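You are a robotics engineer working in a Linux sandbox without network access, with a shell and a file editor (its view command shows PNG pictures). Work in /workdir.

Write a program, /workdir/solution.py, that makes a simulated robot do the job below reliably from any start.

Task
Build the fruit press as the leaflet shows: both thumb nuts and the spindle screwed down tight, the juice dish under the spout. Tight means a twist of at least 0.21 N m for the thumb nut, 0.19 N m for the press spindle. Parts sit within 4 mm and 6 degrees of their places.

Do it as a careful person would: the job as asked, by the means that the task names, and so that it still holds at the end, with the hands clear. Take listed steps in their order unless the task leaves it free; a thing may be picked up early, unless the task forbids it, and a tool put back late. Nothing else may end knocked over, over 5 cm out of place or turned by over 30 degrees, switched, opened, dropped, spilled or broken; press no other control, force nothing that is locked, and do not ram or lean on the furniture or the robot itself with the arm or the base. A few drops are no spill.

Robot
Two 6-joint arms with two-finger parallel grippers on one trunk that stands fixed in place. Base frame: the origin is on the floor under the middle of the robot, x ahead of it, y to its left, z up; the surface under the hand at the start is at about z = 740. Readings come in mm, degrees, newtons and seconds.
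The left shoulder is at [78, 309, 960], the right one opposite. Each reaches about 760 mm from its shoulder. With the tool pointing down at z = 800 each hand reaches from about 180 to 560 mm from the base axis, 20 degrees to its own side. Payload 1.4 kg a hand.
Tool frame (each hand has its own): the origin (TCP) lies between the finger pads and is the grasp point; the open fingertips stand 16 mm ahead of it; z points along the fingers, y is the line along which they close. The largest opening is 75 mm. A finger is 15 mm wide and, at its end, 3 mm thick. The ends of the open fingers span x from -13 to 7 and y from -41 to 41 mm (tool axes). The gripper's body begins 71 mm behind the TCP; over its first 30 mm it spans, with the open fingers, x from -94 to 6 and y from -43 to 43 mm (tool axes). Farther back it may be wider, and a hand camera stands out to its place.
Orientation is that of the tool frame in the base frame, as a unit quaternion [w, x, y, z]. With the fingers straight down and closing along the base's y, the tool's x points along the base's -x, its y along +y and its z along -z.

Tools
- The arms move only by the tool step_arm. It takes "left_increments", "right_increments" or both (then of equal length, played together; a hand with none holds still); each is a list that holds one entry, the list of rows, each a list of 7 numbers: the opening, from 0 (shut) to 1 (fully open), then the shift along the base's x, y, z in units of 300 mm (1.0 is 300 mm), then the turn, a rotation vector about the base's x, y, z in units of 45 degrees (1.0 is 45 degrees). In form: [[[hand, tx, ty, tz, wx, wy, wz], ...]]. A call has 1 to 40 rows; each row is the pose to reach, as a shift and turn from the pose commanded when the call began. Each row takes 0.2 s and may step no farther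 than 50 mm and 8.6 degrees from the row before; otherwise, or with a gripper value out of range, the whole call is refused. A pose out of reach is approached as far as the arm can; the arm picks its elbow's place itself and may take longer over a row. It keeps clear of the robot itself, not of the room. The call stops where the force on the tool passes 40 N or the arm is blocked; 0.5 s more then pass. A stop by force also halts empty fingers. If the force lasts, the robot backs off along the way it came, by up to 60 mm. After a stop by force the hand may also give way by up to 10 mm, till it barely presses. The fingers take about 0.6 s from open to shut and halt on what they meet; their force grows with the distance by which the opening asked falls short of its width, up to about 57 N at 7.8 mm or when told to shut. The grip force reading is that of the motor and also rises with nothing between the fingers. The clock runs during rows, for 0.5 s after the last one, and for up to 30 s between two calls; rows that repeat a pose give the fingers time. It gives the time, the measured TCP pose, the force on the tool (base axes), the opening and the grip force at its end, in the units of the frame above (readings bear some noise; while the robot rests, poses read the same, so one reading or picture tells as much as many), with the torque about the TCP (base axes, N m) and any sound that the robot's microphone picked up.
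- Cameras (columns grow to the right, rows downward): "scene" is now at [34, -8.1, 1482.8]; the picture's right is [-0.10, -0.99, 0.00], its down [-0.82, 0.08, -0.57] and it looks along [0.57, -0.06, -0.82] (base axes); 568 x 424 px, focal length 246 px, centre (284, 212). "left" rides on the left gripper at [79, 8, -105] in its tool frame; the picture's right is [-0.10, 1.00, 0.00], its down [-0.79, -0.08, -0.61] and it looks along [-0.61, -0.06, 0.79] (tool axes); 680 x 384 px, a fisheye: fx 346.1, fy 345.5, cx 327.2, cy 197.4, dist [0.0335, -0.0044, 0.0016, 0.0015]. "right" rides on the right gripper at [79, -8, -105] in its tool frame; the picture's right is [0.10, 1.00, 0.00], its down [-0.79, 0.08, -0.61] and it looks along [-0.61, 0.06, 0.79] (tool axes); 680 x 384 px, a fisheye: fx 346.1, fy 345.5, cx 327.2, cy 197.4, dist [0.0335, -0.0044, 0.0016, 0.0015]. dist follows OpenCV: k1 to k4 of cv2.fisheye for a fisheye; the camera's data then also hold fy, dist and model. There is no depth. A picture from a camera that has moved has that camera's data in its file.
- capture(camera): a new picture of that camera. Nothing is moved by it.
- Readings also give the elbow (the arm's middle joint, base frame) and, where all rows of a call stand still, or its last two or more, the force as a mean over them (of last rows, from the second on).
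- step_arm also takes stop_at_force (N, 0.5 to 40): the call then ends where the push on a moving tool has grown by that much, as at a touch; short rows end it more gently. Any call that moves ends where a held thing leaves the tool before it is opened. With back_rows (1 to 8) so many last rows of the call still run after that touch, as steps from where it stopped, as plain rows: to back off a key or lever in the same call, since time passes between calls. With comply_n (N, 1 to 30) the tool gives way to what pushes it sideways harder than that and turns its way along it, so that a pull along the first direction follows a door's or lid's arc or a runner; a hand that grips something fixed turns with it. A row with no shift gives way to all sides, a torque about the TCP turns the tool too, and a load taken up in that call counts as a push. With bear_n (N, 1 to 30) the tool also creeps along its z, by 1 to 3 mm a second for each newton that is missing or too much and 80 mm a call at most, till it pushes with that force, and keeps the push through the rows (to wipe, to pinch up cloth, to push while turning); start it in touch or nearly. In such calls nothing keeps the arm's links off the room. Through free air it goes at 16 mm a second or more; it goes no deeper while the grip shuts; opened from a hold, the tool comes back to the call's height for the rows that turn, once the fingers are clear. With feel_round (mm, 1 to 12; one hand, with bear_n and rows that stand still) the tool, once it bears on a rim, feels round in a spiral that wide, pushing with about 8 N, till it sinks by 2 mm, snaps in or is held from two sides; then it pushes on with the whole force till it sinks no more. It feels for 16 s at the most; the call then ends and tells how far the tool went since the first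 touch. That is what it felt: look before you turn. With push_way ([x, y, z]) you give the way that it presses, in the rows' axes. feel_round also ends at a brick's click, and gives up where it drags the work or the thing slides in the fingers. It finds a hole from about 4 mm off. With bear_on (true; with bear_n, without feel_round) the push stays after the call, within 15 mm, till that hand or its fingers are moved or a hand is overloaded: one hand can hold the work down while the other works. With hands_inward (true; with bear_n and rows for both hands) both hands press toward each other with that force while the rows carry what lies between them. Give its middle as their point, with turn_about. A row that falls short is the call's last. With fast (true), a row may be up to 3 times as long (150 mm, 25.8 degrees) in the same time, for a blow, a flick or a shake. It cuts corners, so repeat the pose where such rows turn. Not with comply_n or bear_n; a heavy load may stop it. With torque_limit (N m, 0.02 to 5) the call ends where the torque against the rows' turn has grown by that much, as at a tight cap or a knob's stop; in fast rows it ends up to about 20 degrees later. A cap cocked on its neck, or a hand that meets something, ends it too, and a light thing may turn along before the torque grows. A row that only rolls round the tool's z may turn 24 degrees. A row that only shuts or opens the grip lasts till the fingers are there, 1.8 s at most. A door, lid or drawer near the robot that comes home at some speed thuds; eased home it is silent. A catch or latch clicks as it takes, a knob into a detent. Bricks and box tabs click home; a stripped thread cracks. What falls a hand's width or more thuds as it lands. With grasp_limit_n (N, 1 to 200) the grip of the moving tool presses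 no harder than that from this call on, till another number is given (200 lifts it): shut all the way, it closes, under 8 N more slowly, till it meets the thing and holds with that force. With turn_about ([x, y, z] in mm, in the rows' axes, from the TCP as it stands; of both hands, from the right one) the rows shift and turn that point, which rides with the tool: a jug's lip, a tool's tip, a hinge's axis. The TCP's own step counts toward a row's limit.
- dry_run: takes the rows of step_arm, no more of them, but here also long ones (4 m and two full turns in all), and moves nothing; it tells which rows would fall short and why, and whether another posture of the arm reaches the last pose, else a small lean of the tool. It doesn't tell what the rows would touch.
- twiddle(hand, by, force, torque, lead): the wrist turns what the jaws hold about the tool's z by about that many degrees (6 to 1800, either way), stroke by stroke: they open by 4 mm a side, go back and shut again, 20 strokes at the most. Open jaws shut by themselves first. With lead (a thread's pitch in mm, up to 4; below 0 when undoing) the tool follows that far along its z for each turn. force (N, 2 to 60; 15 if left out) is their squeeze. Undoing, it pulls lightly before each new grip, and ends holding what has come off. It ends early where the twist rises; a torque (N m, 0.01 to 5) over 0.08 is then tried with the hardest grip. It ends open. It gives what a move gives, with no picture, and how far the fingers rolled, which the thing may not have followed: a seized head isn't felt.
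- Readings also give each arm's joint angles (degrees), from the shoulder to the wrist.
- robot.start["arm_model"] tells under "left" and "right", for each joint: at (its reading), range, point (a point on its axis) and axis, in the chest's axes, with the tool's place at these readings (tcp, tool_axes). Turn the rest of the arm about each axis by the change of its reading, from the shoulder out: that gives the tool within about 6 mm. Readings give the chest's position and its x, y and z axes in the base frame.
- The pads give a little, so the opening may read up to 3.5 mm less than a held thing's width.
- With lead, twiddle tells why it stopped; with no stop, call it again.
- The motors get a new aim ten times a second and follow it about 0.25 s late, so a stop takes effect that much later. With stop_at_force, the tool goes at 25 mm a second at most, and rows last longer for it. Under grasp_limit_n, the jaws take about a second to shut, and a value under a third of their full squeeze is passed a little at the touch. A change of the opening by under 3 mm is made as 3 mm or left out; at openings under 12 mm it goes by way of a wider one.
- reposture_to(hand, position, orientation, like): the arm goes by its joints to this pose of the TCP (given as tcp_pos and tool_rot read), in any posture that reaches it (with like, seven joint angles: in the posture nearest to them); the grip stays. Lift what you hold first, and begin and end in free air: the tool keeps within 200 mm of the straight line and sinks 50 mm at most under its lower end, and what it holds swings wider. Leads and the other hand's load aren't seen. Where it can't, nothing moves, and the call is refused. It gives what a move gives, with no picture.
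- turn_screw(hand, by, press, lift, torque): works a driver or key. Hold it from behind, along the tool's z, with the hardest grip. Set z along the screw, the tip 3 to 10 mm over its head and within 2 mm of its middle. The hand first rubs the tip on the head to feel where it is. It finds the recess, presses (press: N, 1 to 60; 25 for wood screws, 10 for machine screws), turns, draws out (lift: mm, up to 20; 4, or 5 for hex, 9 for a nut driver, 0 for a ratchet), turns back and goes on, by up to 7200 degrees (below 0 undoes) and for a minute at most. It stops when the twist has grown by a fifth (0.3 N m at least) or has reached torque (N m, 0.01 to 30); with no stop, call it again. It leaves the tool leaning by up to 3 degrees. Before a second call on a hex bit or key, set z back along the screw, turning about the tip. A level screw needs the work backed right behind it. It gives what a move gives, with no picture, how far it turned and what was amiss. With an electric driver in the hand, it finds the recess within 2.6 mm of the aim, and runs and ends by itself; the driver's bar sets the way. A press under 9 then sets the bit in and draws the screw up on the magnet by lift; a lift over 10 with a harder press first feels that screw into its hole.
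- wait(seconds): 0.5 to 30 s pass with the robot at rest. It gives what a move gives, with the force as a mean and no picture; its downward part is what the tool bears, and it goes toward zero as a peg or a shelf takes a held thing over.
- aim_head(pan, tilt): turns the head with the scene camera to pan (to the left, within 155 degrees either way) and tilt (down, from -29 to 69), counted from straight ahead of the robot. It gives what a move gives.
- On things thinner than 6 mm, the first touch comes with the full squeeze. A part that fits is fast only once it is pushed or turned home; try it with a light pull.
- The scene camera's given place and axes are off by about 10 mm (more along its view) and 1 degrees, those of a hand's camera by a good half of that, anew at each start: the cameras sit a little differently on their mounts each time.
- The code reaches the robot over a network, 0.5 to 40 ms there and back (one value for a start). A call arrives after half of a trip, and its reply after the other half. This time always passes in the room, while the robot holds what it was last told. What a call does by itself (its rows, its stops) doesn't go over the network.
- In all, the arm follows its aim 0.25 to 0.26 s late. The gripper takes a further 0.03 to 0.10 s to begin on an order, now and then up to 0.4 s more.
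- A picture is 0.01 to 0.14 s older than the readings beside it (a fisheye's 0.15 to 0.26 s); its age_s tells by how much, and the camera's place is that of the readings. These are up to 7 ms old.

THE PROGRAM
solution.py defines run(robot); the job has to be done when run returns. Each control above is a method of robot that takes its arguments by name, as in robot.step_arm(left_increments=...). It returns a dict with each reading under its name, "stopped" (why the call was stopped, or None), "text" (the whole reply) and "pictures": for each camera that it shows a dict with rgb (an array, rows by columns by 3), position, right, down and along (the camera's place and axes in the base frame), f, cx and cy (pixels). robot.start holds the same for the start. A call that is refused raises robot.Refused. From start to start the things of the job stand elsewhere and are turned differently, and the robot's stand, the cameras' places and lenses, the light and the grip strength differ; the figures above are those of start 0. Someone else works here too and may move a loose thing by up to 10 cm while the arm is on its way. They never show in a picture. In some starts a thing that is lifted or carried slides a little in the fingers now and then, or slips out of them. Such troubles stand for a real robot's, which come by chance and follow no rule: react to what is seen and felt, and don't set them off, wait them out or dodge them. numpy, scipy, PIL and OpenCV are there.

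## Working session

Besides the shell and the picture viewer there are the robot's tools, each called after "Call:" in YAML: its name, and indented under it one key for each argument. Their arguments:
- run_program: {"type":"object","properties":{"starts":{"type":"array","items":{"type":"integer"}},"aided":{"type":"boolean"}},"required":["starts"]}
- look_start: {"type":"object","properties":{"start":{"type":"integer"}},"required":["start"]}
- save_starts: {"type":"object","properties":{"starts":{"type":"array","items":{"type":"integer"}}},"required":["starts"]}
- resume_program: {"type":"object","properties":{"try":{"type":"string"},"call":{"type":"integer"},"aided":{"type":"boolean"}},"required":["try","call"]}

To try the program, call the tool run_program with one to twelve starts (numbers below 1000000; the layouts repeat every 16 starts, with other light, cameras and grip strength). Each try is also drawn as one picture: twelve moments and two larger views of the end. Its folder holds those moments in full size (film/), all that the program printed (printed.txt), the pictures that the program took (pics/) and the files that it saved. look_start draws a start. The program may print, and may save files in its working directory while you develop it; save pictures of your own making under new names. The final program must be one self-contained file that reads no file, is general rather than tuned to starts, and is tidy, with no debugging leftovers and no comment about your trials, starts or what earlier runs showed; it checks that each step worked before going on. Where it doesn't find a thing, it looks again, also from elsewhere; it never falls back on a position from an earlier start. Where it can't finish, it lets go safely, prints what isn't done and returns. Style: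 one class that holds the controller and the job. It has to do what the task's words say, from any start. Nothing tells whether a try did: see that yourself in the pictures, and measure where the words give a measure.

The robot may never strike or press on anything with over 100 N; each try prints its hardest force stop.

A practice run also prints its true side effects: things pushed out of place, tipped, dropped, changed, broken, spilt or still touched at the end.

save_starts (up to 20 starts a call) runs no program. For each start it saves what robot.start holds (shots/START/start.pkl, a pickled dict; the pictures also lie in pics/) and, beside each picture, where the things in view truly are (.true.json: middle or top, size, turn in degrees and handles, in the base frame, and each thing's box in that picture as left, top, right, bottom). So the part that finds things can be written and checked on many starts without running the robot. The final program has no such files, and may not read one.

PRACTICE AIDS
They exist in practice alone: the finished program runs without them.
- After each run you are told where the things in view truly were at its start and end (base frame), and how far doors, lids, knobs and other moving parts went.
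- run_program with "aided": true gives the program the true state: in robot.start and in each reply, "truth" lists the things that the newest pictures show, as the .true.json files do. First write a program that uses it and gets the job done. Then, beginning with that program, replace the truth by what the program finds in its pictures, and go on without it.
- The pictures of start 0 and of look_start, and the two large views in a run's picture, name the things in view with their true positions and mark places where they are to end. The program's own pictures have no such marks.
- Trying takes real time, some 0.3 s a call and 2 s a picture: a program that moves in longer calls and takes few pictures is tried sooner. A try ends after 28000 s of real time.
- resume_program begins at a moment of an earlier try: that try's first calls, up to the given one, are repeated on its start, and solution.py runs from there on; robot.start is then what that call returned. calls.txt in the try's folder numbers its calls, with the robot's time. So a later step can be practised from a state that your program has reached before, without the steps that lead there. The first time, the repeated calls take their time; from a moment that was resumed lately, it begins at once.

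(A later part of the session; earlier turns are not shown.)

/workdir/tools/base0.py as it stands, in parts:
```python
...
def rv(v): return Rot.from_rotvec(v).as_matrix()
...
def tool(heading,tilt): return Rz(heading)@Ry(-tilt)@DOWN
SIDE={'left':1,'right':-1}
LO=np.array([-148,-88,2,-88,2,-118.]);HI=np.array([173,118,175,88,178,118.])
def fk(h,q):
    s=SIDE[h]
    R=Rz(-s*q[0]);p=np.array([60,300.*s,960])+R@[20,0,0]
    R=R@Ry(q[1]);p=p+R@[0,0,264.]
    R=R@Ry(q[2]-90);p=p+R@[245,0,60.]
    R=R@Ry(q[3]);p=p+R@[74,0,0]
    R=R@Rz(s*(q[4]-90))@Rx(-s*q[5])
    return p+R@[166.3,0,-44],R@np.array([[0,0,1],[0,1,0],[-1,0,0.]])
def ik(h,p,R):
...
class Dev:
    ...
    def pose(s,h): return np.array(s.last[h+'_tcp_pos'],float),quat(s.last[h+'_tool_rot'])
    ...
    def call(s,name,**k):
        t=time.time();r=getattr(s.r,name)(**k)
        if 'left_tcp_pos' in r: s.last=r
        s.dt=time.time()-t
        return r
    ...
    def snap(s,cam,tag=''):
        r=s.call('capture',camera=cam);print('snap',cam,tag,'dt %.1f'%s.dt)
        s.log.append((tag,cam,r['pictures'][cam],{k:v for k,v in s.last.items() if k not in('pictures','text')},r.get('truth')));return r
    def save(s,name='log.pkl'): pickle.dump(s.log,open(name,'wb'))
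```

Call:
run_program:
  starts: [0,3,4,11]
  aided: true

```text
start 0: the program ran to its end; ended at 267 s after 180 calls; force stops 0; side effects: none; picture: runs/005_start0/film.png
truly, at the start (base frame, mm): press base middle [480.0, -48.0, 836.0], turned -89.0 degrees; beech stave middle [580.0, 358.0, 787.0], turned -87.0 degrees; beech stave middle [583.0, 308.0, 787.0], turned -87.0 degrees; beech stave middle [585.0, 258.0, 787.0], turned -87.0 degrees; beech stave middle [588.0, 208.0, 787.0], turned -87.0 degrees; beech stave middle [590.0, 158.0, 787.0], turned -87.0 degrees; beech stave middle [515.0, 355.0, 787.0], turned -87.0 degrees; beech stave middle [518.0, 305.0, 787.0], turned -87.0 degrees; beech stave middle [520.0, 255.0, 787.0], turned -87.0 degrees; beech stave middle [523.0, 205.0, 787.0], turned -87.0 degrees; beech stave middle [525.0, 155.0, 787.0], turned -87.0 degrees; steel hoop middle [403.0, 199.0, 752.0], turned -87.0 degrees; pressing plate middle [538.0, -270.0, 789.0], turned -90.0 degrees; cross beam middle [343.0, -340.0, 753.0], turned -90.0 degrees; juice dish middle [409.0, 438.0, 756.0], turned -65.0 degrees; thumb nut middle [300.0, -164.0, 749.0], turned 96.0 degrees
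truly, at the end (base frame, mm): press base middle [480.0, -48.0, 836.0], turned -89.0 degrees; beech stave middle [580.0, 358.0, 787.0], turned -87.0 degrees; beech stave middle [583.0, 308.0, 787.0], turned -87.0 degrees; beech stave middle [585.0, 258.0, 787.0], turned -87.0 degrees; beech stave middle [588.0, 208.0, 787.0], turned -87.0 degrees; beech stave middle [590.0, 158.0, 787.0], turned -87.0 degrees; beech stave middle [515.0, 355.0, 787.0], turned -87.0 degrees; beech stave middle [518.0, 305.0, 787.0], turned -87.0 degrees; beech stave middle [520.0, 255.0, 787.0], turned -87.0 degrees; beech stave middle [523.0, 205.0, 787.0], turned -87.0 degrees; beech stave middle [525.0, 155.0, 787.0], turned -87.0 degrees; steel hoop middle [403.0, 199.0, 752.0], turned -87.0 degrees; pressing plate middle [538.0, -270.0, 789.0], turned -90.0 degrees; cross beam middle [343.0, -340.0, 753.0], turned -90.0 degrees; juice dish middle [409.0, 438.0, 756.0], turned -65.0 degrees; thumb nut middle [300.0, -164.0, 749.0], turned 96.0 degrees
0.16  0.14] [3.3, -0.6, 0.8]
3 1 [ 0.17  0.21 -0.22  0.2   0.18  0.2 ] [ 0.16  0.2  -0.25  0.22  0.27  0.19] [1.0, -0.1, 0.6]
3 0.8 [ 0.17  0.31 -0.62  0.5   0.18  0.2 ] [ 0.19  0.24 -0.61  0.53  0.29  0.22] [-2.7, 1.2, -1.1]
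3 0 [-0.03  0.11 -0.12  0.2   0.18  0.2 ] [ 0.05  0.17 -0.12  0.18  0.28  0.19] [3.4, -1.5, 1.0]
4 2 [-0.03  0.21 -0.12  0.1  -0.32 -0.  ] [ 0.01  0.13  0.01 -0.06 -0.23 -0.01] [1.3, -0.1, 0.7]
4 2.2 [ 0.17  0.01  0.18 -0.3  -0.12 -0.  ] [ 0.17  0.06  0.17 -0.25 -0.15 -0.04] [4.8, -0.5, 0.8]
4 2.5 [ 0.07  0.11  0.18  0.   -0.12 -0.  ] [ 0.09  0.11  0.16 -0.02 -0.14 -0.07] [-0.5, 0.1, -1.3]
4 2.4 [ 0.07  0.11  0.18 -0.1  -0.02 -0.  ] [ 0.09  0.11  0.16 -0.02 -0.04 -0.07] [-0.7, 0.2, 1.2]
4 2.2 [ 0.07  0.11  0.18 -0.1   0.18 -0.  ] [ 0.09  0.11  0.16 -0.02  0.16 -0.07] [-0.8, -0.4, -0.2]
4 2 [ 0.17  0.11  0.18  0.    0.38 -0.  ] [ 0.18  0.07  0.23 -0.06  0.41  0.01] [-0.5, 0.5, -1.1]
4 1.7 [-0.03  0.11  0.28 -0.4   0.18 -0.  ] [-0.04  0.12  0.29 -0.44  0.19  0.02] [-4.8, 0.5, -1.7]
4 1.4 [ 0.07  0.11  0.28 -0.4   0.28  0.2 ] [ 0.07  0.05  0.31 -0.41  0.19  0.1 ] [0.4, -0.8, 0.5]
4 1 [ 0.07  0.11  0.18 -0.2   0.08 -0.  ] [ 0.02  0.06  0.17 -0.3   0.09  0.06] [-2.0, -0.6, -1.1]
4 0.8 [-0.03  0.11  0.18 -0.3   0.28 -0.  ] [ 0.    0.06  0.18 -0.3   0.28  0.05] [-0.5, 0.3, -0.5]
4 0 [-0.03  0.01  0.18 -0.2  -0.02 -0.  ] [ 0.01  0.04  0.16 -0.22  0.13  0.06] [0.4, -0.7, 0.0]
5 2 [-0.03  0.01  0.18 -0.3  -0.02 -0.4 ] [-0.    0.05  0.21 -0.35  0.04 -0.48] [1.5, 0.5, 1.2]
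5 2.2 [ 0.07  0.11  0.18 -0.2   0.18 -0.4 ] [ 0.04  0.03  0.3  -0.41  0.12 -0.42] [-2.2, 1.1, -1.4]
5 2.5 [-0.03  0.11  0.18 -0.2  -0.02 -0.3 ] [-0.1   0.07  0.17 -0.25 -0.06 -0.33] [-0.4, -0.1, 0.3]
5 2.4 [-0.03  0.11  0.18 -0.2  -0.02 -0.2 ] [-0.1   0.07  0.17 -0.25 -0.06 -0.23] [-0.2, 0.6, 0.0]
5 2.2 [-0.03  0.11 -0.12 -0.1  -0.02 -0.  ] [-0.11  0.08 -0.08 -0.11 -0.08 -0.15] [-1.8, -0.6, -2.0]
5 2 [-0.03  0.11 -0.12 -0.1  -0.02  0.2 ] [-0.11  0.08 -0.11 -0.08 -0.08  0.05] [-0.8, 0.4, -1.6]
5 1.7 [-0.13  0.01 -0.12 -0.1   0.08 -0.  ] [-0.1   0.15 -0.26  0.02  0.16 -0.08] [0.6, -0.9, 1.2]
5 1.4 [ 0.07  0.11 -0.12 -0.1   0.18  0.3 ] [ 0.11  0.14 -0.2  -0.04  0.24  0.29] [-0.7, -0.7, -0.5]
5 1 [-0.03  0.11 -0.12 -0.2  -0.02  0.4 ] [ 0.01  0.1  -0.12 -0.17 -0.    0.31] [0.8, 0.1, 0.2]
5 0.8 [ 0.07  0.11 -0.12 -0.2   0.18  0.2 ] [ 0.08  0.11 -0.14 -0.15  0.16  0.16] [-0.1, 0.6, 0.1]
5 0 [-0.13  0.01 -0.12 -0.2   0.08  0.3 ] [-0.06  0.03 -0.07 -0.22  0.19  0.33] [-0.3, -0.3, -2.5]

start 3: the program ran to its end; ended at 302 s after 183 calls; force stops 0; side effects: none; picture: runs/005_start3/film.png
truly, at the start (base frame, mm): press base middle [420.0, -39.0, 836.0], turned -97.0 degrees; beech stave middle [518.0, 360.0, 787.0], turned -90.0 degrees; beech stave middle [518.0, 310.0, 787.0], turned -90.0 degrees; beech stave middle [518.0, 260.0, 787.0], turned -90.0 degrees; beech stave middle [518.0, 210.0, 787.0], turned -90.0 degrees; beech stave middle [518.0, 160.0, 787.0], turned -90.0 degrees; beech stave middle [453.0, 360.0, 787.0], turned -90.0 degrees; beech stave middle [453.0, 310.0, 787.0], turned -90.0 degrees; beech stave middle [453.0, 260.0, 787.0], turned -90.0 degrees; beech stave middle [453.0, 210.0, 787.0], turned -90.0 degrees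; beech stave middle [453.0, 160.0, 787.0], turned -90.0 degrees; steel hoop middle [350.0, 202.0, 752.0], turned -157.0 degrees; pressing plate middle [507.0, -274.0, 789.0], turned -89.0 degrees; cross beam middle [312.0, -346.0, 753.0], turned -89.0 degrees; juice dish middle [287.0, 345.0, 761.0], turned -169.0 degrees; thumb nut middle [406.0, -234.0, 754.0], turned 23.0 degrees
truly, at the end (base frame, mm): press base middle [420.0, -39.0, 836.0], turned -97.0 degrees; beech stave middle [518.0, 360.0, 787.0], turned -90.0 degrees; beech stave middle [518.0, 310.0, 787.0], turned -90.0 degrees; beech stave middle [518.0, 260.0, 787.0], turned -90.0 degrees; beech stave middle [518.0, 210.0, 787.0], turned -90.0 degrees; beech stave middle [518.0, 160.0, 787.0], turned -90.0 degrees; beech stave middle [453.0, 360.0, 787.0], turned -90.0 degrees; beech stave middle [453.0, 310.0, 787.0], turned -90.0 degrees; beech stave middle [453.0, 260.0, 787.0], turned -90.0 degrees; beech stave middle [453.0, 210.0, 787.0], turned -90.0 degrees; beech stave middle [453.0, 160.0, 787.0], turned -90.0 degrees; steel hoop middle [350.0, 202.0, 752.0], turned -157.0 degrees; pressing plate middle [507.0, -274.0, 789.0], turned -89.0 degrees; cross beam middle [312.0, -346.0, 753.0], turned -89.0 degrees; juice dish middle [287.0, 345.0, 761.0], turned -169.0 degrees; thumb nut middle [406.0, -234.0, 754.0], turned 23.0 degrees
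1 -0.06 -0.03] [0.2, -0.9, 0.0]
3 1 [ 0.07  0.01  0.08 -0.1  -0.02 -0.  ] [ 0.12  0.05 -0.03  0.01 -0.03 -0.02] [0.5, -0.2, -0.2]
3 0.8 [ 0.07  0.01 -0.02  0.1  -0.02 -0.  ] [ 0.13  0.1  -0.11  0.25 -0.03 -0.01] [-1.9, -0.3, -0.5]
3 0 [ 0.17  0.01 -0.02  0.    0.08 -0.  ] [ 0.19 -0.06  0.11 -0.07  0.05  0.02] [3.6, -0.3, 2.1]
4 2 [-0.03 -0.09  0.28 -0.3  -0.22  0.1 ] [ 0.   -0.02  0.27 -0.28 -0.2   0.09] [1.3, 0.8, 1.0]
4 2.2 [ 0.07  0.01  0.18 -0.1  -0.12 -0.  ] [ 0.09  0.03  0.05  0.02 -0.06 -0.03] [-1.9, -0.4, -0.8]
4 2.5 [ 0.07  0.01  0.18 -0.1  -0.42 -0.1 ] [ 0.03  0.03  0.05  0.02 -0.39 -0.09] [0.1, -0.4, -0.7]
4 2.4 [ 0.07  0.01  0.18 -0.1  -0.32 -0.1 ] [ 0.03  0.03  0.05  0.02 -0.29 -0.09] [-0.7, 0.6, -1.3]
4 2.2 [ 0.07  0.01  0.18 -0.1  -0.02 -0.1 ] [ 0.1  -0.06  0.16 -0.1  -0.07 -0.13] [-0.3, 0.3, -0.4]
4 2 [ 0.17  0.01  0.18 -0.1   0.18 -0.1 ] [ 0.14 -0.08  0.2  -0.13  0.14 -0.1 ] [0.3, 0.0, 0.4]
4 1.7 [ 0.07  0.01  0.18 -0.1   0.08 -0.  ] [ 0.05 -0.06  0.21 -0.18 -0.02  0.05] [0.6, -0.6, -0.3]
4 1.4 [ 0.17  0.01  0.18 -0.1   0.38  0.1 ] [ 0.18 -0.11  0.29 -0.22  0.32  0.05] [-0.8, -0.7, -0.5]
4 1 [ 0.17  0.01  0.18 -0.1   0.08 -0.1 ] [ 0.18  0.03  0.07 -0.06  0.04 -0.25] [-1.7, 0.4, -0.4]
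4 0.8 [ 0.17  0.01  0.18 -0.1   0.28 -0.1 ] [ 0.18  0.03  0.05 -0.02  0.38 -0.16] [0.2, -0.3, 0.2]
4 0 [-0.03  0.01  0.18 -0.1   0.28 -0.  ] [ 0.03 -0.11  0.38 -0.25  0.37  0.04] [-3.3, 0.5, -1.1]
5 2 [ 0.17 -0.09  0.38 -0.4   0.18 -0.3 ] [ 0.1  -0.02  0.28 -0.37  0.12 -0.29] [1.4, -0.8, 0.8]
5 2.2 [ 0.27 -0.09  0.28 -0.4   0.18 -0.  ] [ 0.25 -0.03  0.26 -0.33  0.15 -0.09] [0.8, 0.5, -1.6]
5 2.5 [ 0.17 -0.09  0.38 -0.3   0.18 -0.4 ] [ 0.13 -0.05  0.33 -0.29  0.11 -0.39] [0.8, -0.8, -1.1]
5 2.4 [ 0.17 -0.09  0.38 -0.3   0.18 -0.3 ] [ 0.13 -0.05  0.33 -0.29  0.11 -0.29] [-0.2, -0.4, -0.5]
5 2.2 [ 0.17 -0.09  0.38 -0.3   0.18 -0.1 ] [ 0.13 -0.05  0.33 -0.29  0.11 -0.09] [-0.2, -0.2, 0.2]
5 2 [ 0.07 -0.09  0.28 -0.2   0.08  0.1 ] [ 0.11 -0.12  0.42 -0.3   0.24  0.18] [1.0, 0.0, 0.0]
5 1.7 [ 0.07  0.01  0.28 -0.1  -0.02 -0.  ] [ 0.08 -0.14  0.45 -0.28 -0.    0.04] [-0.8, -0.3, -1.0]
5 1.4 [-0.03  0.01  0.08 -0.1  -0.02  0.2 ] [-0.02 -0.03  0.14 -0.1  -0.06  0.24] [-0.8, 0.2, 0.1]
5 1 [ 0.07  0.01  0.08 -0.1   0.28  0.1 ] [ 0.14 -0.06  0.17 -0.16  0.33  0.11] [-3.5, 1.0, -2.0]
5 0.8 [ 0.07  0.01  0.08 -0.1   0.28  0.3 ] [ 0.13 -0.09  0.19 -0.14  0.32  0.3 ] [-0.4, 0.7, -0.2]
5 0 [0.17 0.01 0.08 0.   0.28 0.2 ] [ 0.15  0.05 -0.01  0.08  0.2   0.19] [-1.8, 0.2, -0.7]

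start 4: the program ran to its end; ended at 306 s after 181 calls; force stops 0; side effects: none; picture: runs/005_start4/film.png
truly, at the start (base frame, mm): press base middle [407.0, -89.0, 836.0], turned -84.0 degrees; beech stave middle [520.0, 319.0, 787.0], turned -89.0 degrees; beech stave middle [521.0, 269.0, 787.0], turned -89.0 degrees; beech stave middle [522.0, 219.0, 787.0], turned -89.0 degrees; beech stave middle [523.0, 169.0, 787.0], turned -89.0 degrees; beech stave middle [524.0, 119.0, 787.0], turned -89.0 degrees; beech stave middle [455.0, 318.0, 787.0], turned -89.0 degrees; beech stave middle [456.0, 268.0, 787.0], turned -89.0 degrees; beech stave middle [457.0, 218.0, 787.0], turned -89.0 degrees; beech stave middle [458.0, 168.0, 787.0], turned -89.0 degrees; beech stave middle [459.0, 118.0, 787.0], turned -89.0 degrees; steel hoop middle [338.0, 165.0, 752.0], turned -89.0 degrees; pressing plate middle [488.0, -320.0, 789.0], turned -90.0 degrees; cross beam middle [293.0, -390.0, 753.0], turned -90.0 degrees; juice dish middle [345.0, 283.0, 761.0], turned 44.0 degrees; thumb nut middle [395.0, -308.0, 754.0], turned 92.0 degrees
truly, at the end (base frame, mm): press base middle [407.0, -89.0, 836.0], turned -84.0 degrees; beech stave middle [520.0, 319.0, 787.0], turned -89.0 degrees; beech stave middle [521.0, 269.0, 787.0], turned -89.0 degrees; beech stave middle [522.0, 219.0, 787.0], turned -89.0 degrees; beech stave middle [523.0, 169.0, 787.0], turned -89.0 degrees; beech stave middle [524.0, 119.0, 787.0], turned -89.0 degrees; beech stave middle [455.0, 318.0, 787.0], turned -89.0 degrees; beech stave middle [456.0, 268.0, 787.0], turned -89.0 degrees; beech stave middle [457.0, 218.0, 787.0], turned -89.0 degrees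; beech stave middle [458.0, 168.0, 787.0], turned -89.0 degrees; beech stave middle [459.0, 118.0, 787.0], turned -89.0 degrees; steel hoop middle [338.0, 165.0, 752.0], turned -89.0 degrees; pressing plate middle [488.0, -320.0, 789.0], turned -90.0 degrees; cross beam middle [293.0, -390.0, 753.0], turned -90.0 degrees; juice dish middle [345.0, 283.0, 761.0], turned 44.0 degrees; thumb nut middle [395.0, -308.0, 754.0], turned 92.0 degrees
  0.18 -0.   -0.16] [4.5, -1.3, 1.6]
3 1 [ 0.07  0.11 -0.02  0.3  -0.02 -0.2 ] [ 0.1   0.08 -0.05  0.28  0.04 -0.17] [0.6, 0.1, -0.2]
3 0.8 [ 0.17  0.01 -0.22  0.2   0.28  0.2 ] [ 0.16  0.12 -0.29  0.29  0.16  0.21] [2.9, -0.6, 0.9]
3 0 [-0.03  0.01 -0.22  0.3   0.08  0.1 ] [-0.06  0.1  -0.33  0.46  0.09  0.01] [4.4, -1.4, 1.2]
4 2 [ 0.07  0.11 -0.32  0.3  -0.12  0.1 ] [ 0.06  0.05 -0.23  0.26 -0.2   0.04] [-1.8, 1.1, -0.5]
4 2.2 [ 0.07  0.11 -0.32  0.3  -0.02 -0.  ] [ 0.14  0.05 -0.17  0.12  0.08 -0.02] [-1.1, 0.1, -0.8]
4 2.5 [-0.03  0.11 -0.32  0.3  -0.32 -0.1 ] [ 0.05  0.02 -0.2   0.18 -0.26 -0.09] [-0.4, -0.1, 0.5]
4 2.4 [-0.03  0.11 -0.32  0.3  -0.22 -0.1 ] [ 0.05  0.02 -0.2   0.18 -0.16 -0.09] [-0.2, -0.3, 0.7]
4 2.2 [ 0.07  0.11 -0.32  0.2  -0.02 -0.1 ] [ 0.07  0.06 -0.23  0.17 -0.09 -0.16] [0.9, 1.0, 0.9]
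4 2 [ 0.17  0.11 -0.32  0.2   0.18 -0.1 ] [ 0.12  0.05 -0.2   0.14  0.13 -0.12] [0.2, 0.1, 0.6]
4 1.7 [ 0.07  0.11 -0.22  0.1   0.08 -0.  ] [ 0.06  0.07 -0.22  0.12  0.07 -0.07] [1.2, -0.9, -0.1]
4 1.4 [ 0.07  0.11 -0.22  0.1   0.38 -0.  ] [ 0.06  0.07 -0.2   0.1   0.37 -0.07] [0.1, -0.2, -1.0]
4 1 [0.17 0.11 0.08 0.   0.48 0.1 ] [ 0.14  0.09  0.12 -0.03  0.44 -0.03] [-1.6, 0.9, -1.3]
4 0.8 [ 0.07  0.11  0.08  0.    0.28 -0.  ] [ 0.05  0.11  0.1   0.07  0.25 -0.02] [-1.4, 0.3, 0.5]
4 0 [-0.03  0.11  0.08  0.1   0.08 -0.2 ] [-0.05  0.15 -0.01  0.22  0.06 -0.1 ] [-0.3, -0.6, -0.4]
5 2 [-0.13  0.11 -0.02  0.1  -0.02 -0.3 ] [-0.12  0.02  0.04 -0.02 -0.07 -0.33] [-3.3, 0.5, -1.4]
5 2.2 [-0.03  0.11 -0.02  0.1   0.08 -0.4 ] [-0.08  0.01  0.05 -0.03 -0.05 -0.49] [-0.7, -0.1, -0.3]
5 2.5 [ 0.07  0.11 -0.02  0.1  -0.02 -0.2 ] [ 0.05  0.1  -0.03  0.05  0.02 -0.19] [-0.3, -0.4, -0.8]
5 2.4 [-0.03  0.11 -0.02  0.1  -0.02 -0.2 ] [-0.08  0.07  0.05 -0.03 -0.17 -0.19] [-0.1, -0.3, 0.4]
5 2.2 [-0.03  0.11 -0.02  0.1  -0.02 -0.  ] [-0.01  0.1  -0.01  0.03 -0.01  0.05] [0.4, -0.9, 1.6]
5 2 [-0.03  0.11 -0.02  0.1  -0.02  0.2 ] [-0.01  0.1  -0.01  0.03 -0.01  0.25] [-0.2, -0.9, -0.2]
5 1.7 [ 0.07  0.11 -0.02  0.1   0.18  0.1 ] [ 0.09  0.12 -0.04  0.07  0.11  0.02] [-0.8, -1.1, 0.1]
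5 1.4 [-0.03  0.11 -0.02  0.1   0.08  0.2 ] [ 0.07  0.04  0.04 -0.04  0.21  0.27] [0.4, -0.2, -0.6]
5 1 [-0.13  0.11 -0.02  0.1  -0.12  0.1 ] [-0.07  0.1  -0.09  0.15 -0.1   0.12] [-1.3, 0.0, -0.5]
5 0.8 [-0.03  0.11 -0.02  0.1  -0.12  0.3 ] [-0.04  0.09 -0.1   0.17 -0.08  0.35] [-0.7, -0.4, 0.3]
5 0 [-0.03  0.11 -0.02  0.1   0.08  0.3 ] [0.03 0.04 0.01 0.05 0.09 0.34] [0.3, -0.5, -0.1]

start 11: the program ran to its end; ended at 287 s after 178 calls; force stops 0; side effects: none; picture: runs/005_start11/film.png
truly, at the start (base frame, mm): press base middle [482.0, -35.0, 836.0], turned -90.0 degrees; beech stave middle [568.0, 367.0, 787.0], turned -86.0 degrees; beech stave middle [571.0, 317.0, 787.0], turned -86.0 degrees; beech stave middle [575.0, 267.0, 787.0], turned -86.0 degrees; beech stave middle [579.0, 217.0, 787.0], turned -86.0 degrees; beech stave middle [583.0, 167.0, 787.0], turned -86.0 degrees; beech stave middle [503.0, 362.0, 787.0], turned -86.0 degrees; beech stave middle [507.0, 312.0, 787.0], turned -86.0 degrees; beech stave middle [510.0, 262.0, 787.0], turned -86.0 degrees; beech stave middle [514.0, 212.0, 787.0], turned -86.0 degrees; beech stave middle [518.0, 162.0, 787.0], turned -86.0 degrees; steel hoop middle [424.0, 191.0, 752.0], turned 99.0 degrees; pressing plate middle [539.0, -257.0, 789.0], turned -90.0 degrees; cross beam middle [344.0, -326.0, 753.0], turned -90.0 degrees; juice dish middle [443.0, 345.0, 761.0], turned -54.0 degrees; thumb nut middle [414.0, -237.0, 754.0], turned -38.0 degrees
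truly, at the end (base frame, mm): press base middle [482.0, -35.0, 836.0], turned -90.0 degrees; beech stave middle [568.0, 367.0, 787.0], turned -86.0 degrees; beech stave middle [571.0, 317.0, 787.0], turned -86.0 degrees; beech stave middle [575.0, 267.0, 787.0], turned -86.0 degrees; beech stave middle [579.0, 217.0, 787.0], turned -86.0 degrees; beech stave middle [583.0, 167.0, 787.0], turned -86.0 degrees; beech stave middle [503.0, 362.0, 787.0], turned -86.0 degrees; beech stave middle [507.0, 312.0, 787.0], turned -86.0 degrees; beech stave middle [510.0, 262.0, 787.0], turned -86.0 degrees; beech stave middle [514.0, 212.0, 787.0], turned -86.0 degrees; beech stave middle [518.0, 162.0, 787.0], turned -86.0 degrees; steel hoop middle [424.0, 191.0, 752.0], turned 99.0 degrees; pressing plate middle [539.0, -257.0, 789.0], turned -90.0 degrees; cross beam middle [344.0, -326.0, 753.0], turned -90.0 degrees; juice dish middle [443.0, 345.0, 761.0], turned -54.0 degrees; thumb nut middle [414.0, -237.0, 754.0], turned -38.0 degrees
0.23  0.12] [0.1, 0.5, -0.4]
3 1 [ 0.17  0.21 -0.32  0.3   0.18  0.1 ] [ 0.16  0.2  -0.32  0.3   0.24  0.08] [0.2, 0.2, 0.6]
3 0.8 [ 0.17  0.11  0.08 -0.1   0.18  0.1 ] [ 0.13  0.14  0.04 -0.06  0.12  0.07] [2.1, -0.3, 0.0]
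3 0 [-0.03  0.11  0.08  0.1  -0.02  0.1 ] [-0.02  0.25 -0.1   0.17  0.02  0.18] [-5.1, 0.7, -1.6]
4 2 [ 0.07  0.11  0.08  0.   -0.12  0.2 ] [ 0.07  0.09  0.11  0.01 -0.17  0.17] [0.3, -0.4, -1.5]
4 2.2 [ 0.27  0.01  0.28 -0.2   0.18  0.1 ] [ 0.26 -0.02  0.24 -0.22  0.11 -0.03] [4.6, -1.6, 2.0]
4 2.5 [-0.03  0.11  0.18 -0.2  -0.22 -0.  ] [-0.03  0.01  0.33 -0.32 -0.24  0.07] [-2.9, -0.4, -2.3]
4 2.4 [ 0.27  0.01  0.28 -0.3  -0.02  0.1 ] [ 0.25  0.02  0.28 -0.3  -0.06  0.08] [3.2, 0.6, 1.9]
4 2.2 [ 0.17  0.11  0.18 -0.1   0.08  0.1 ] [ 0.13  0.03  0.31 -0.21  0.11  0.1 ] [-0.7, 0.6, -0.6]
4 2 [ 0.17  0.11  0.18 -0.1   0.28  0.1 ] [ 0.11  0.03  0.31 -0.21  0.3   0.09] [-0.6, 0.1, -1.6]
4 1.7 [ 0.07  0.11 -0.12  0.1   0.18  0.1 ] [ 0.04  0.07 -0.17  0.07  0.23  0.1 ] [-0.6, 1.3, -0.3]
4 1.4 [-0.13  0.01 -0.12  0.   -0.12 -0.2 ] [-0.1  -0.01 -0.04 -0.13 -0.18 -0.22] [1.6, -0.8, 0.6]
4 1 [ 0.07  0.01 -0.12  0.    0.38 -0.2 ] [ 0.12  0.11 -0.22  0.08  0.41 -0.16] [1.4, -0.7, 0.6]
4 0.8 [ 0.07  0.11 -0.12  0.    0.28 -0.1 ] [ 0.06  0.08 -0.16  0.    0.11 -0.21] [0.8, 0.3, -0.5]
4 0 [-0.13  0.11 -0.32  0.3  -0.02 -0.2 ] [-0.11  0.21 -0.39  0.43 -0.1  -0.22] [-4.7, 1.9, -2.0]
5 2 [-0.03  0.11 -0.22  0.   -0.02 -0.5 ] [ 0.03  0.13 -0.32  0.1   0.06 -0.46] [-0.2, -0.3, 0.5]
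5 2.2 [ 0.17  0.11 -0.22 -0.1   0.18 -0.3 ] [ 0.17  0.16 -0.32  0.07  0.19 -0.3 ] [-0.5, -0.5, -0.8]
5 2.5 [-0.13  0.21 -0.22  0.3  -0.12 -0.2 ] [-0.01  0.12 -0.19  0.19  0.01 -0.14] [-2.9, 0.5, -1.1]
5 2.4 [-0.03  0.11 -0.22  0.3  -0.02 -0.1 ] [ 0.02  0.08 -0.19  0.22  0.03 -0.01] [0.0, -0.4, 0.4]
5 2.2 [-0.03  0.11 -0.22  0.3  -0.12  0.1 ] [ 0.02  0.08 -0.19  0.22  0.03  0.19] [-0.5, -0.3, -0.6]
5 2 [-0.03  0.21 -0.32  0.3  -0.12  0.3 ] [ 0.03  0.13 -0.25  0.23  0.03  0.4 ] [-0.5, -0.2, -0.4]
5 1.7 [ 0.07  0.31 -0.52  0.4   0.08  0.1 ] [ 0.08  0.22 -0.45  0.37  0.13  0.11] [-0.4, -0.5, -1.0]
5 1.4 [-0.03  0.21 -0.52  0.3  -0.22 -0.  ] [-0.04  0.17 -0.39  0.24 -0.13 -0.  ] [3.5, -1.3, 1.2]
5 1 [ 0.07  0.31 -0.52  0.3   0.08  0.1 ] [ 0.1   0.2  -0.4   0.26  0.05  0.03] [0.3, 0.3, -0.4]
5 0.8 [ 0.07  0.31 -0.52  0.3   0.08  0.3 ] [ 0.06  0.2  -0.4   0.25  0.06  0.3 ] [0.3, -0.7, 1.2]
5 0 [ 0.07  0.21 -0.52  0.3  -0.02  0.2 ] [ 0.07  0.1  -0.29  0.15 -0.17  0.2 ] [4.5, -0.7, 2.0]
```

```bash
cd /workdir; head -150 runs/005_start0/printed.txt | grep -v snap | head -46 | cut -c1-110; cat > tools/t.py <<'E'
exec(open('tools/base0.py').read())
for s in (0,4):
  D=pickle.load(open(f'runs/005_start{s}/data.pkl','rb'))
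  for a,b in list(zip(D,D[1:]))[:12]:
    h,q,qm,F,T=b
    print(h[0],np.sign(q-a[1]).astype(int),qm-q,fk(h,qm)[0]-fk(h,q)[0],F)
E
python3 tools/t.py
```

```text
0 2 [-0.23 -0.19  0.38 -0.5  -0.12 -0.  ] [-0.2  -0.15  0.36 -0.44 -0.12 -0.02] [3.8, -0.1, 0.8]
0 2.2 [-0.33 -0.19  0.38 -0.4  -0.12  0.2 ] [-0.34 -0.13  0.31 -0.32 -0.17  0.18] [3.7, -1.7, 1.2]
0 2.5 [-0.23 -0.09  0.28 -0.4  -0.12  0.1 ] [-0.26 -0.07  0.23 -0.33 -0.22  0.08] [-1.2, 0.6, -0.5]
0 2.4 [-0.33 -0.19  0.38 -0.4  -0.22 -0.  ] [-0.34 -0.09  0.25 -0.28 -0.16  0.02] [2.6, -0.7, 1.0]
0 2.2 [-0.13 -0.09  0.28 -0.4  -0.22 -0.  ] [-0.12 -0.13  0.35 -0.47 -0.18 -0.09] [-1.5, 0.2, -0.1]
0 2 [-0.13 -0.09  0.28 -0.4  -0.22 -0.1 ] [-0.2  -0.15  0.29 -0.39 -0.26 -0.11] [0.4, -0.5, -0.1]
0 1.7 [-0.13 -0.09  0.28 -0.4  -0.12 -0.  ] [-0.12 -0.2   0.34 -0.48 -0.05 -0.01] [1.0, -0.2, 0.1]
0 1.4 [-0.13 -0.09  0.28 -0.4  -0.22 -0.2 ] [-0.16 -0.23  0.46 -0.55 -0.19 -0.2 ] [0.3, -0.5, 1.1]
0 1 [ 0.07 -0.09  0.18 -0.3  -0.02 -0.  ] [ 0.06 -0.11  0.18 -0.26  0.05  0.04] [-1.0, 0.3, -1.8]
0 0.8 [-0.13 -0.09  0.18 -0.3  -0.12 -0.1 ] [-0.09 -0.1   0.19 -0.27 -0.09 -0.16] [-0.6, -0.1, -0.7]
0 0 [-0.03 -0.09  0.18 -0.3  -0.12 -0.2 ] [-0.03 -0.1   0.26 -0.41 -0.08 -0.29] [-1.0, -1.3, -0.6]
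1 2 [ 0.17  0.21 -0.12  0.    0.28  0.1 ] [ 0.16  0.19 -0.16  0.11  0.28 -0.03] [-4.1, 1.5, -1.8]
1 2.2 [ 0.07  0.11 -0.12 -0.1   0.28 -0.  ] [ 0.1   0.09 -0.11 -0.05  0.28  0.02] [-2.1, 0.8, -0.8]
1 2.5 [-0.03  0.21 -0.62  0.3   0.28  0.1 ] [ 0.01  0.22 -0.6   0.26  0.26  0.06] [3.5, -0.5, 2.2]
1 2.4 [ 0.17  0.31 -0.62  0.3   0.28  0.1 ] [ 0.15  0.23 -0.46  0.18  0.29  0.06] [0.5, -0.5, 1.1]
1 2.2 [ 0.17  0.61 -0.42  0.2   0.28  0.1 ] [ 0.19  0.59 -0.49  0.3   0.3   0.11] [-3.0, 1.0, -2.0]
1 2 [ 0.07  0.61 -0.22  0.    0.28  0.1 ] [ 0.13  0.5  -0.16 -0.1   0.29  0.05] [0.8, 0.1, -0.8]
1 1.7 [ 0.07  0.41 -0.22  0.1   0.28  0.1 ] [ 0.05  0.49 -0.32  0.15  0.15  0.01] [0.9, 0.2, -0.1]
1 1.4 [ 0.07  0.51 -0.12  0.1   0.28  0.1 ] [-0.02  0.53 -0.22  0.19  0.15  0.06] [-2.8, 0.0, -2.4]
1 1 [-0.03  0.11  0.18 -0.2  -0.12  0.1 ] [-0.06  0.12  0.2  -0.26 -0.17  0.09] [2.0, -0.5, 0.4]
1 0.8 [-0.13  0.31  0.18 -0.1  -0.02  0.1 ] [-0.07  0.38  0.09  0.   -0.05  0.15] [0.0, -0.3, -0.7]
1 0 [ 0.07  0.41 -0.22  0.    0.08  0.1 ] [ 0.1   0.37 -0.06 -0.08  0.17  0.15] [3.0, -0.8, -0.2]
2 2 [-0.13  0.31 -0.62  0.1   0.18  0.1 ] [-0.04  0.36 -0.61  0.15  0.28  0.12] [1.8, -0.7, 2.1]
2 2.2 [ 0.17  0.31 -0.02 -0.2   0.18  0.2 ] [ 0.18  0.41 -0.06 -0.07  0.2   0.14] [-4.4, 1.1, -0.5]
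2 2.5 [ 0.07  0.31 -0.22 -0.1   0.18  0.1 ] [ 0.05  0.31 -0.3  -0.02  0.13  0.02] [-0.3, -0.8, 0.3]
2 2.4 [ 0.17  0.31 -0.22  0.    0.18  0.2 ] [ 0.19  0.26 -0.16 -0.03  0.22  0.25] [-2.0, 0.3, -0.9]
2 2.2 [ 0.17  0.21 -0.12  0.    0.28  0.2 ] [ 0.18  0.18  0.03 -0.07  0.19  0.12] [4.1, -0.5, 0.9]
2 2 [ 0.07  0.31 -0.02  0.1   0.18  0.1 ] [0.06 0.24 0.03 0.1  0.17 0.14] [-1.8, 0.5, -2.1]
2 1.7 [ 0.17  0.31 -0.22  0.2   0.18  0.2 ] [ 0.14  0.29 -0.17  0.19  0.22  0.2 ] [-0.5, 0.4, -1.1]
2 1.4 [ 0.17  0.31 -0.12  0.2   0.18  0.2 ] [ 0.22  0.28 -0.12  0.09  0.25  0.15] [-0.4, -0.1, -0.4]
2 1 [ 0.07  0.21 -0.22  0.1   0.18  0.2 ] [ 0.1   0.2  -0.14  0.    0.13  0.17] [5.3, -1.2, 1.5]
2 0.8 [ 0.17  0.31 -0.22  0.2   0.18  0.2 ] [ 0.16  0.26 -0.16  0.15  0.16  0.23] [-1.1, -0.2, -1.6]
2 0 [ 0.17  0.31 -0.32  0.2   0.28  0.2 ] [ 0.25  0.28 -0.27  0.21  0.21  0.17] [-1.5, 0.6, -1.3]
3 2 [-0.03  0.21 -0.02 -0.5   0.08  0.2 ] [ 0.01  0.19  0.01 -0.45  0.08  0.2 ] [1.0, -0.8, 0.5]
3 2.2 [-0.03  0.31 -0.42  0.1   0.08  0.2 ] [ 0.01  0.36 -0.49  0.16  0.17  0.19] [-1.2, -1.1, -0.3]
3 2.5 [-0.03  0.21  0.18 -0.2   0.18  0.1 ] [-0.01  0.29  0.12 -0.2   0.12  0.07] [-3.3, 0.8, -2.2]
3 2.4 [-0.03  0.21  0.18 -0.2   0.18  0.2 ] [-0.03  0.28  0.12 -0.09  0.14  0.16] [0.9, -0.9, 0.1]
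3 2.2 [ 0.07  0.21 -0.02  0.2   0.18  0.2 ] [ 0.09  0.24 -0.03  0.18  0.17  0.16] [-0.2, 1.2, -0.1]
3 2 [ 0.07  0.21 -0.02  0.2   0.18  0.2 ] [ 0.07  0.29 -0.13  0.32  0.17  0.14] [-0.3, 0.1, -0.1]
3 1.7 [ 0.07  0.21 -0.22  0.5   0.18  0.2 ] [ 0.03  0.25 -0.32  0.6   0.18  0.2 ] [-0.5, -0.1, -0.6]
3 1.4 [-0.03  0.21 -0.32  0.6   0.08  0.1 ] [-0.06  0.16 -0.25  0.59  0.16  0.14] [3.3, -0.6, 0.8]
3 1 [ 0.17  0.21 -0.22  0.2   0.18  0.2 ] [ 0.16  0.2  -0.25  0.22  0.27  0.19] [1.0, -0.1, 0.6]
3 0.8 [ 0.17  0.31 -0.62  0.5   0.18  0.2 ] [ 0.19  0.24 -0.61  0.53  0.29  0.22] [-2.7, 1.2, -1.1]
3 0 [-0.03  0.11 -0.12  0.2   0.18  0.2 ] [ 0.05  0.17 -0.12  0.18  0.28  0.19] [3.4, -1.5, 1.0]
4 2 [-0.03  0.21 -0.12  0.1  -0.32 -0.  ] [ 0.01  0.13  0.01 -0.06 -0.23 -0.01] [1.3, -0.1, 0.7]
4 2.2 [ 0.17  0.01  0.18 -0.3  -0.12 -0.  ] [ 0.17  0.06  0.17 -0.25 -0.15 -0.04] [4.8, -0.5, 0.8]
l [-1  1 -1  1  1 -1] [ 0.04 -0.35  0.31 -0.23 -0.15 -0.06] [-0.38 -0.57  1.2 ] [-0.1, -0.2, 1.0]
l [ 1  1 -1 -1 -1 -1] [-0.07 -0.61  0.69 -0.38  0.18  0.16] [-0.28  1.3   1.69] [-2.5, 1.0, -1.0]
l [ 1 -1  1 -1  1  1] [-0.18  0.5  -0.36  0.31 -0.33 -0.26] [ 0.46  0.21 -1.68] [1.6, -0.9, 0.4]
l [-1  1 -1  1 -1 -1] [ 0.01 -0.56  0.89 -0.7   0.09 -0.11] [0.09 0.29 0.26] [-1.5, 1.3, -1.0]
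l [-1 -1  1  1 -1 -1] [-0.01  0.25  0.43 -0.54  0.32  0.24] [ 1.04  0.64 -3.67] [-4.4, 0.7, -0.7]
l [ 1  1 -1 -1  1  1] [ 0.01  0.06 -0.28  0.27 -0.11 -0.13] [-0.32 -0.15  0.8 ] [-2.0, 1.7, -0.9]
l [-1  1  1  1  1 -1] [ 0.24 -0.05 -0.22 -0.11 -0.07  0.35] [ 0.07 -2.42  1.19] [0.0, 0.0, 0.9]
l [-1 -1  1 -1 -1 -1] [ 0.28 -0.08  0.43 -0.25  0.09  0.4 ] [-0.99 -1.82 -1.4 ] [1.2, -0.3, -0.6]
l [ 1  1 -1 -1  1  1] [ 0.02  0.35 -0.9   0.47 -0.05  0.06] [ 0.88 -0.64  1.38] [-2.2, -0.3, -1.2]
l [ 1 -1  1 -1  1  1] [ 0.01  0.44 -0.56  0.39 -0.17 -0.04] [ 0.13 -0.76 -0.66] [-0.8, 0.9, -0.6]
l [ 1 -1  1  1  1  1] [-0.11 -0.02  0.37 -0.25 -0.14 -0.25] [ 0.1   0.69 -1.49] [0.1, 0.4, -0.1]
l [-1  1 -1  1  1  1] [ 0.23 -0.17  0.21 -0.2  -0.15 -0.03] [-1.52 -1.62  0.47] [4.3, -4.6, 2.3]
l [ 1  1 -1  1  1  1] [-0.11 -0.11 -0.11  0.06 -0.26 -0.18] [0.12 0.08 1.34] [-0.1, 0.0, 1.3]
l [ 1 -1  1  1 -1  1] [-0.18  0.6  -0.56  0.29 -0.05 -0.25] [ 1.56 -0.01 -1.5 ] [-1.3, 3.1, -1.1]
l [-1  1 -1 -1 -1  1] [-0.07 -0.78  0.66 -0.13  0.09 -0.16] [-0.97  1.8   2.89] [-1.6, 1.2, 0.0]
l [ 1 -1  1  1  1 -1] [-0.11  0.12  0.26 -0.31 -0.28  0.22] [ 0.08 -0.59 -1.75] [1.0, -0.5, 0.5]
l [ 1  1 -1  1  1  1] [-0.26 -0.14  0.03 -0.04 -0.15 -0.44] [1.31 1.31 0.92] [-5.1, 5.1, -3.8]
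l [-1 -1  1 -1  1 -1] [ 0.09  0.4  -0.19  0.13  0.07  0.13] [-0.05 -0.64 -1.7 ] [1.1, -0.7, 1.1]
l [-1  1 -1  1  1  1] [-0.02 -0.05 -0.33  0.21 -0.04 -0.29] [0.25 0.09 1.74] [-1.8, 0.8, -0.9]
l [ 1 -1  1  1 -1 -1] [-0.23 -0.02  0.47 -0.14  0.21  0.25] [ 0.57  2.08 -1.86] [1.7, 0.0, 0.4]
l [-1 -1  1 -1  1 -1] [0.13 0.2  0.06 0.15 0.17 0.22] [-1.02  0.18 -1.55] [-2.5, 1.8, -0.4]
l [ 1  1 -1  1 -1  1] [-0.   -0.01 -0.17  0.13  0.25 -0.14] [0.55 0.65 0.64] [-2.2, 2.4, -1.8]
l [ 1 -1  1 -1  1  1] [-0.15  0.08  0.29 -0.2  -0.33 -0.19] [ 0.02  0.41 -1.89] [0.7, -1.0, -1.0]
l [-1  1 -1  1 -1 -1] [-0.14 -0.53  0.43 -0.23  0.14 -0.32] [0.74 1.62 1.81] [-0.1, 0.8, -0.9]
```

```bash
cd /workdir
cat > tools/cam.py <<'E'
exec(open('/workdir/tools/base0.py').read())
import cv2
from scipy.optimize import least_squares
K0=np.array([346.1,345.5,327.2,197.4,.0335,-.0044,.0016,.0015])
def proj(P,R,t,K=K0):
    X=(np.asarray(P,float)-t)@R
    r=np.hypot(X[...,0],X[...,1])+1e-9;a=np.arctan2(r,X[...,2]);b=a*a
    s=a*(1+b*(K[4]+b*(K[5]+b*(K[6]+b*K[7]))))/r
    return np.stack([K[2]+K[0]*s*X[...,0],K[3]+K[1]*s*X[...,1]],-1)
def unproj(uv,R,K=K0):
    m=(np.asarray(uv,float)-K[2:4])/K[:2];d=np.linalg.norm(m,axis=-1,keepdims=True)+1e-12;a=d.copy()
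    for i in range(6): b=a*a;a=d/(1+b*(K[4]+b*(K[5]+b*(K[6]+b*K[7]))))
    return np.concatenate([m/d*np.sin(a),np.cos(a)],-1)@R.T
def campose(c):
    R=np.array([c['right'],c['down'],c['along']],float).T;u,_,v=np.linalg.svd(R);return u@v,np.array(c['position'],float)
def crop2uv(xy,off,sc): 
    return np.array([679,383])-((np.array(xy,float)+.5)/sc-.5+off)
E
cat > tools/t.py <<'E'
exec(open('/workdir/tools/cam.py').read())
c13=json.load(open('runs/003_start0/pics/013_right.json'));c16=json.load(open('runs/003_start0/pics/016_right.json'))
c25=json.load(open('runs/003_start0/pics/025_right.json'))
g0=dict(ap=57,zt=810,zg=798,ri=45,ro=55,sw=12.5,bl=118,bw=12,zb=765,z0=752,bx=-45,sx=-90,spw=9,zs=795,zsh=903,py=104)
def dec(g,k,z): a=np.radians(18+36*k);r=g['ap']/np.cos(np.radians(18));return [r*np.cos(a),r*np.sin(a),z]
def pts(g):
    A=[(dec(g,4,g['zt']),(541,620)),(dec(g,5,g['zt']),(852,617)),(dec(g,3,g['zt']),(333,497)),(dec(g,6,g['zt']),(1060,482)),(dec(g,2,g['zt']),(288,292)),(dec(g,7,g['zt']),(1085,268)),
    (dec(g,4,g['zg']),(541,672)),(dec(g,5,g['zg']),(850,668)),
    ([-g['ri'],g['sw'],g['zt']],(606,539)),([-g['ri'],-g['sw'],g['zt']],(787,535)),([-g['ro'],g['sw'],g['zt']],(608,601)),([-g['ro'],-g['sw'],g['zt']],(792,598)),
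    ([g['ro'],g['sw'],g['zt']],(620,76)),([g['ro'],-g['sw'],g['zt']],(745,74)),([g['ri'],g['sw'],g['zt']],(618,108)),([g['ri'],-g['sw'],g['zt']],(747,106)),
    ([-g['bw'],g['bl'],g['zb']],(40,497)),([-g['bw'],-g['bl'],g['zb']],(1330,470)),([g['bw'],-g['bl'],g['zb']],(1308,392)),([-g['bw'],g['bl'],g['z0']],(52,537)),
    ([g['bx']+110,125,g['z0']],(143,237)),([g['bx']+110,-125,g['z0']],(1217,220))]
    A=[(p,crop2uv(u,(190,180),4)) for p,u in A]
    A+=[([0,-g['py'],933],crop2uv((1759-952,90),(0,0),1.4)),([0,-g['py'],g['zsh']],crop2uv((1742-952,162),(0,0),1.4)),([0,g['py'],g['zsh']],crop2uv((1164-952,172),(0,0),1.4)),([0,g['py'],g['zb']],crop2uv((105,455),(190,180),4)),([0,-g['py'],g['zb']],crop2uv((1265,435),(190,180),4))]
    B=[(dec(g,4,g['zt']),(521,1198)),(dec(g,5,g['zt']),(760,1195)),(dec(g,3,g['zt']),(342,1125)),(dec(g,2,g['zt']),(308,1015)),
    ([-g['ri'],g['sw'],g['zt']],(565,1152)),([-g['ri'],-g['sw'],g['zt']],(706,1150)),([-g['ro'],g['sw'],g['zt']],(565,1185)),([-g['ro'],-g['sw'],g['zt']],(706,1183)),
    ([g['ro'],g['sw'],g['zt']],(578,880)),([g['ro'],-g['sw'],g['zt']],(680,880)),
    ([-g['bw'],g['bl'],g['zb']],(88,1220)),([-g['bw'],-g['bl'],g['zb']],(1180,1207)),([-g['bw'],g['bl'],g['z0']],(96,1262)),([-g['bw'],-g['bl'],g['z0']],(1172,1250)),
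    ([g['sx'],g['spw'],g['zs']],(584,1420)),([g['sx'],-g['spw'],g['zs']],(700,1418))]
    B=[(p,crop2uv((u[0],u[1]-816),(200,120),4)) for p,u in B]
    B+=[([g['bx']-110,125,g['z0']],crop2uv((232,1055-538),(0,0),1.4)),([g['bx']-110,-125,g['z0']],crop2uv((777,1047-538),(0,0),1.4))]
    return A,B
def res(x):
    g=dict(zip(g0,x[12:]));out=[]
    for S,c,y in zip(pts(g),(c13,c16),(x[:6],x[6:12])):
        R,t=campose(c);R=rv(y[:3])@R;t=t+y[3:]-[525,-48,0]
        out.append((proj([p for p,u in S],R,t)-np.array([u for p,u in S])).ravel())
    return np.concatenate(out)
r=least_squares(res,np.r_[np.zeros(12),list(g0.values())],loss='soft_l1')
print({k:round(v,1) for k,v in zip(g0,r.x[12:].tolist())});print(np.degrees(r.x[:3]),r.x[3:6],np.degrees(r.x[6:9]),r.x[9:12]);print(r.fun.round(1))
E
python3 tools/t.py
```

```text
{'ap': 59.9, 'zt': 812.7, 'zg': 800.6, 'ri': 46.5, 'ro': 56.1, 'sw': 11.7, 'bl': 119.9, 'bw': 9.8, 'zb': 766.6, 'z0': 754.3, 'bx': -36.3, 'sx': -103.1, 'spw': 8.0, 'zs': 808.8, 'zsh': 904.8, 'py': 108.4}
[ 2.59 -3.28 -5.34] [-3.78  9.93  4.05] [ 2.66 -3.02 -5.45] [-4.89 10.38  4.45]
[-0.3 -1.5 -0.6 -0.5  2.3  4.4 -0.4  4.6 -0.3  0.2  0.3 -1.7 -2.2 -0.2  0.9  0.5 -0.1 -0.1  0.5 -0.2  0.7  0.   0.4  0.3  0.5 -0.1  0.5  0.   0.2
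  0.   0.2  0.2  0.8  0.2 -1.6  0.1  1.2  0.1 -1.3  0.6  0.1 -0.9  0.3  0.2 -0.4 -0.1 -0.9  0.3 -1.3 -0.3 -0.4 -1.  -0.1 -0.1  1.5 -0.9  0.3 -0.8
 -0.3  1.2 -1.4  0.8 -0.2  0.3  0.1  0.3  0.1 -0.3 -0.7 -0.3  0.1 -0.3  0.1  0.   0.8 -0.3 -0.3  0.2 -0.5 -0.3  0.7  0.4  0.   0.  -0.  -0.   0.2
  0.2 -0.2  0.1]
```

```bash
cd /workdir; cat >> tools/base0.py <<'E'
def jmove(d,h,q,cmd,n=None,hold=1,**k):
    q0=cmd[h];p0,R0=fk(h,q0)
    n=n or int(max(1,np.ceil(np.abs(q-q0).max()/5.0)))
    while True:
        P=[fk(h,q0+(q-q0)*i/n) for i in range(n+1)]
        if all(np.linalg.norm(a[0]-b[0])<45 and Rot.from_matrix(a[1]@b[1].T).magnitude()<np.radians(8) for a,b in zip(P,P[1:])):break
        n+=1
    P=P[1:]+[P[-1]]*hold
    for i in range(0,len(P),38):
        rows=[[d.op[h],*((p-p0)/300),*(np.degrees(Rot.from_matrix(R@R0.T).as_rotvec())/45)] for p,R in P[i:i+38]]
        r=d.call('step_arm',**{h+'_increments':[rows]},**k);p0,R0=P[i:i+38][-1]
    cmd[h]=q.copy();return r
LOGF=[]
def print(*a,**k):
    LOGF.append(' '.join(map(str,a)));open('out.txt','w').write('\n'.join(LOGF)+'\n')
E
sed -i 's/^def print(/def lprint(/' tools/base0.py
cp tools/base0.py solution.py; cat >> solution.py <<'E'
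print=lprint
def run(robot):
    d=Dev(robot)
    cmd={h:ik(h,*d.pose(h)) for h in SIDE}
    def to(h,p,R,**k):
        q=ik(h,np.array(p,float),R);assert (q>LO).all() and (q<HI).all(),(p,q);return jmove(d,h,q,cmd,**k)
    d.op['right']=0
    to('right',(330,-170,1000),tool(45,45))
    for p,R in [((340,60,950),tool(0,0)),((340,60,960),tool(-45,0)),((340,40,960),tool(-85,0)),((380,60,960),tool(0,40)),((340,60,960),tool(60,0)),((340,20,960),tool(-60,45))]:
        to('left',p,R);d.snap('right','grip');d.snap('scene','grip')
    h='left';p0=np.array([480,100.,980]);R=tool(-30,35);to(h,p0,R)
    def rep(tag,p):
        pm,Rm=d.pose(h);print(tag,pm-p,np.degrees(Rot.from_matrix(Rm@R.T).as_rotvec()),d.last[h+'_contact_force'],d.last['time'])
    rep('arr',p0)
    for i in range(4): d.call('wait',seconds=.5);rep('wait',p0)
    for hold in (0,3):
      for dp in [(1,0,0),(2,0,0),(3,0,0),(3,1,0),(3,2,0),(3,3,0),(3,3,-1),(3,3,-2),(3,3,-3),(3,3,-10),(3,3,-10),(3,3,-10),(0,0,0)]:
        p=p0+dp;to(h,p,R,hold=hold);rep(str(dp),p)
      d.call('wait',seconds=1);rep('wait',p)
    for i in range(3):
        to(h,p0,R,hold=1);to(h,p0-[0,0,20],R,n=10,hold=0);rep('slow',p0-[0,0,20])
    for i in range(3):
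        to(h,p0,R,hold=1);r=to(h,p0-[0,0,20],R,n=4,hold=0,stop_at_force=6);rep('saf %s'%r['stopped'],p0-[0,0,20])
    d.save()
E
```

```text
(no output)
```

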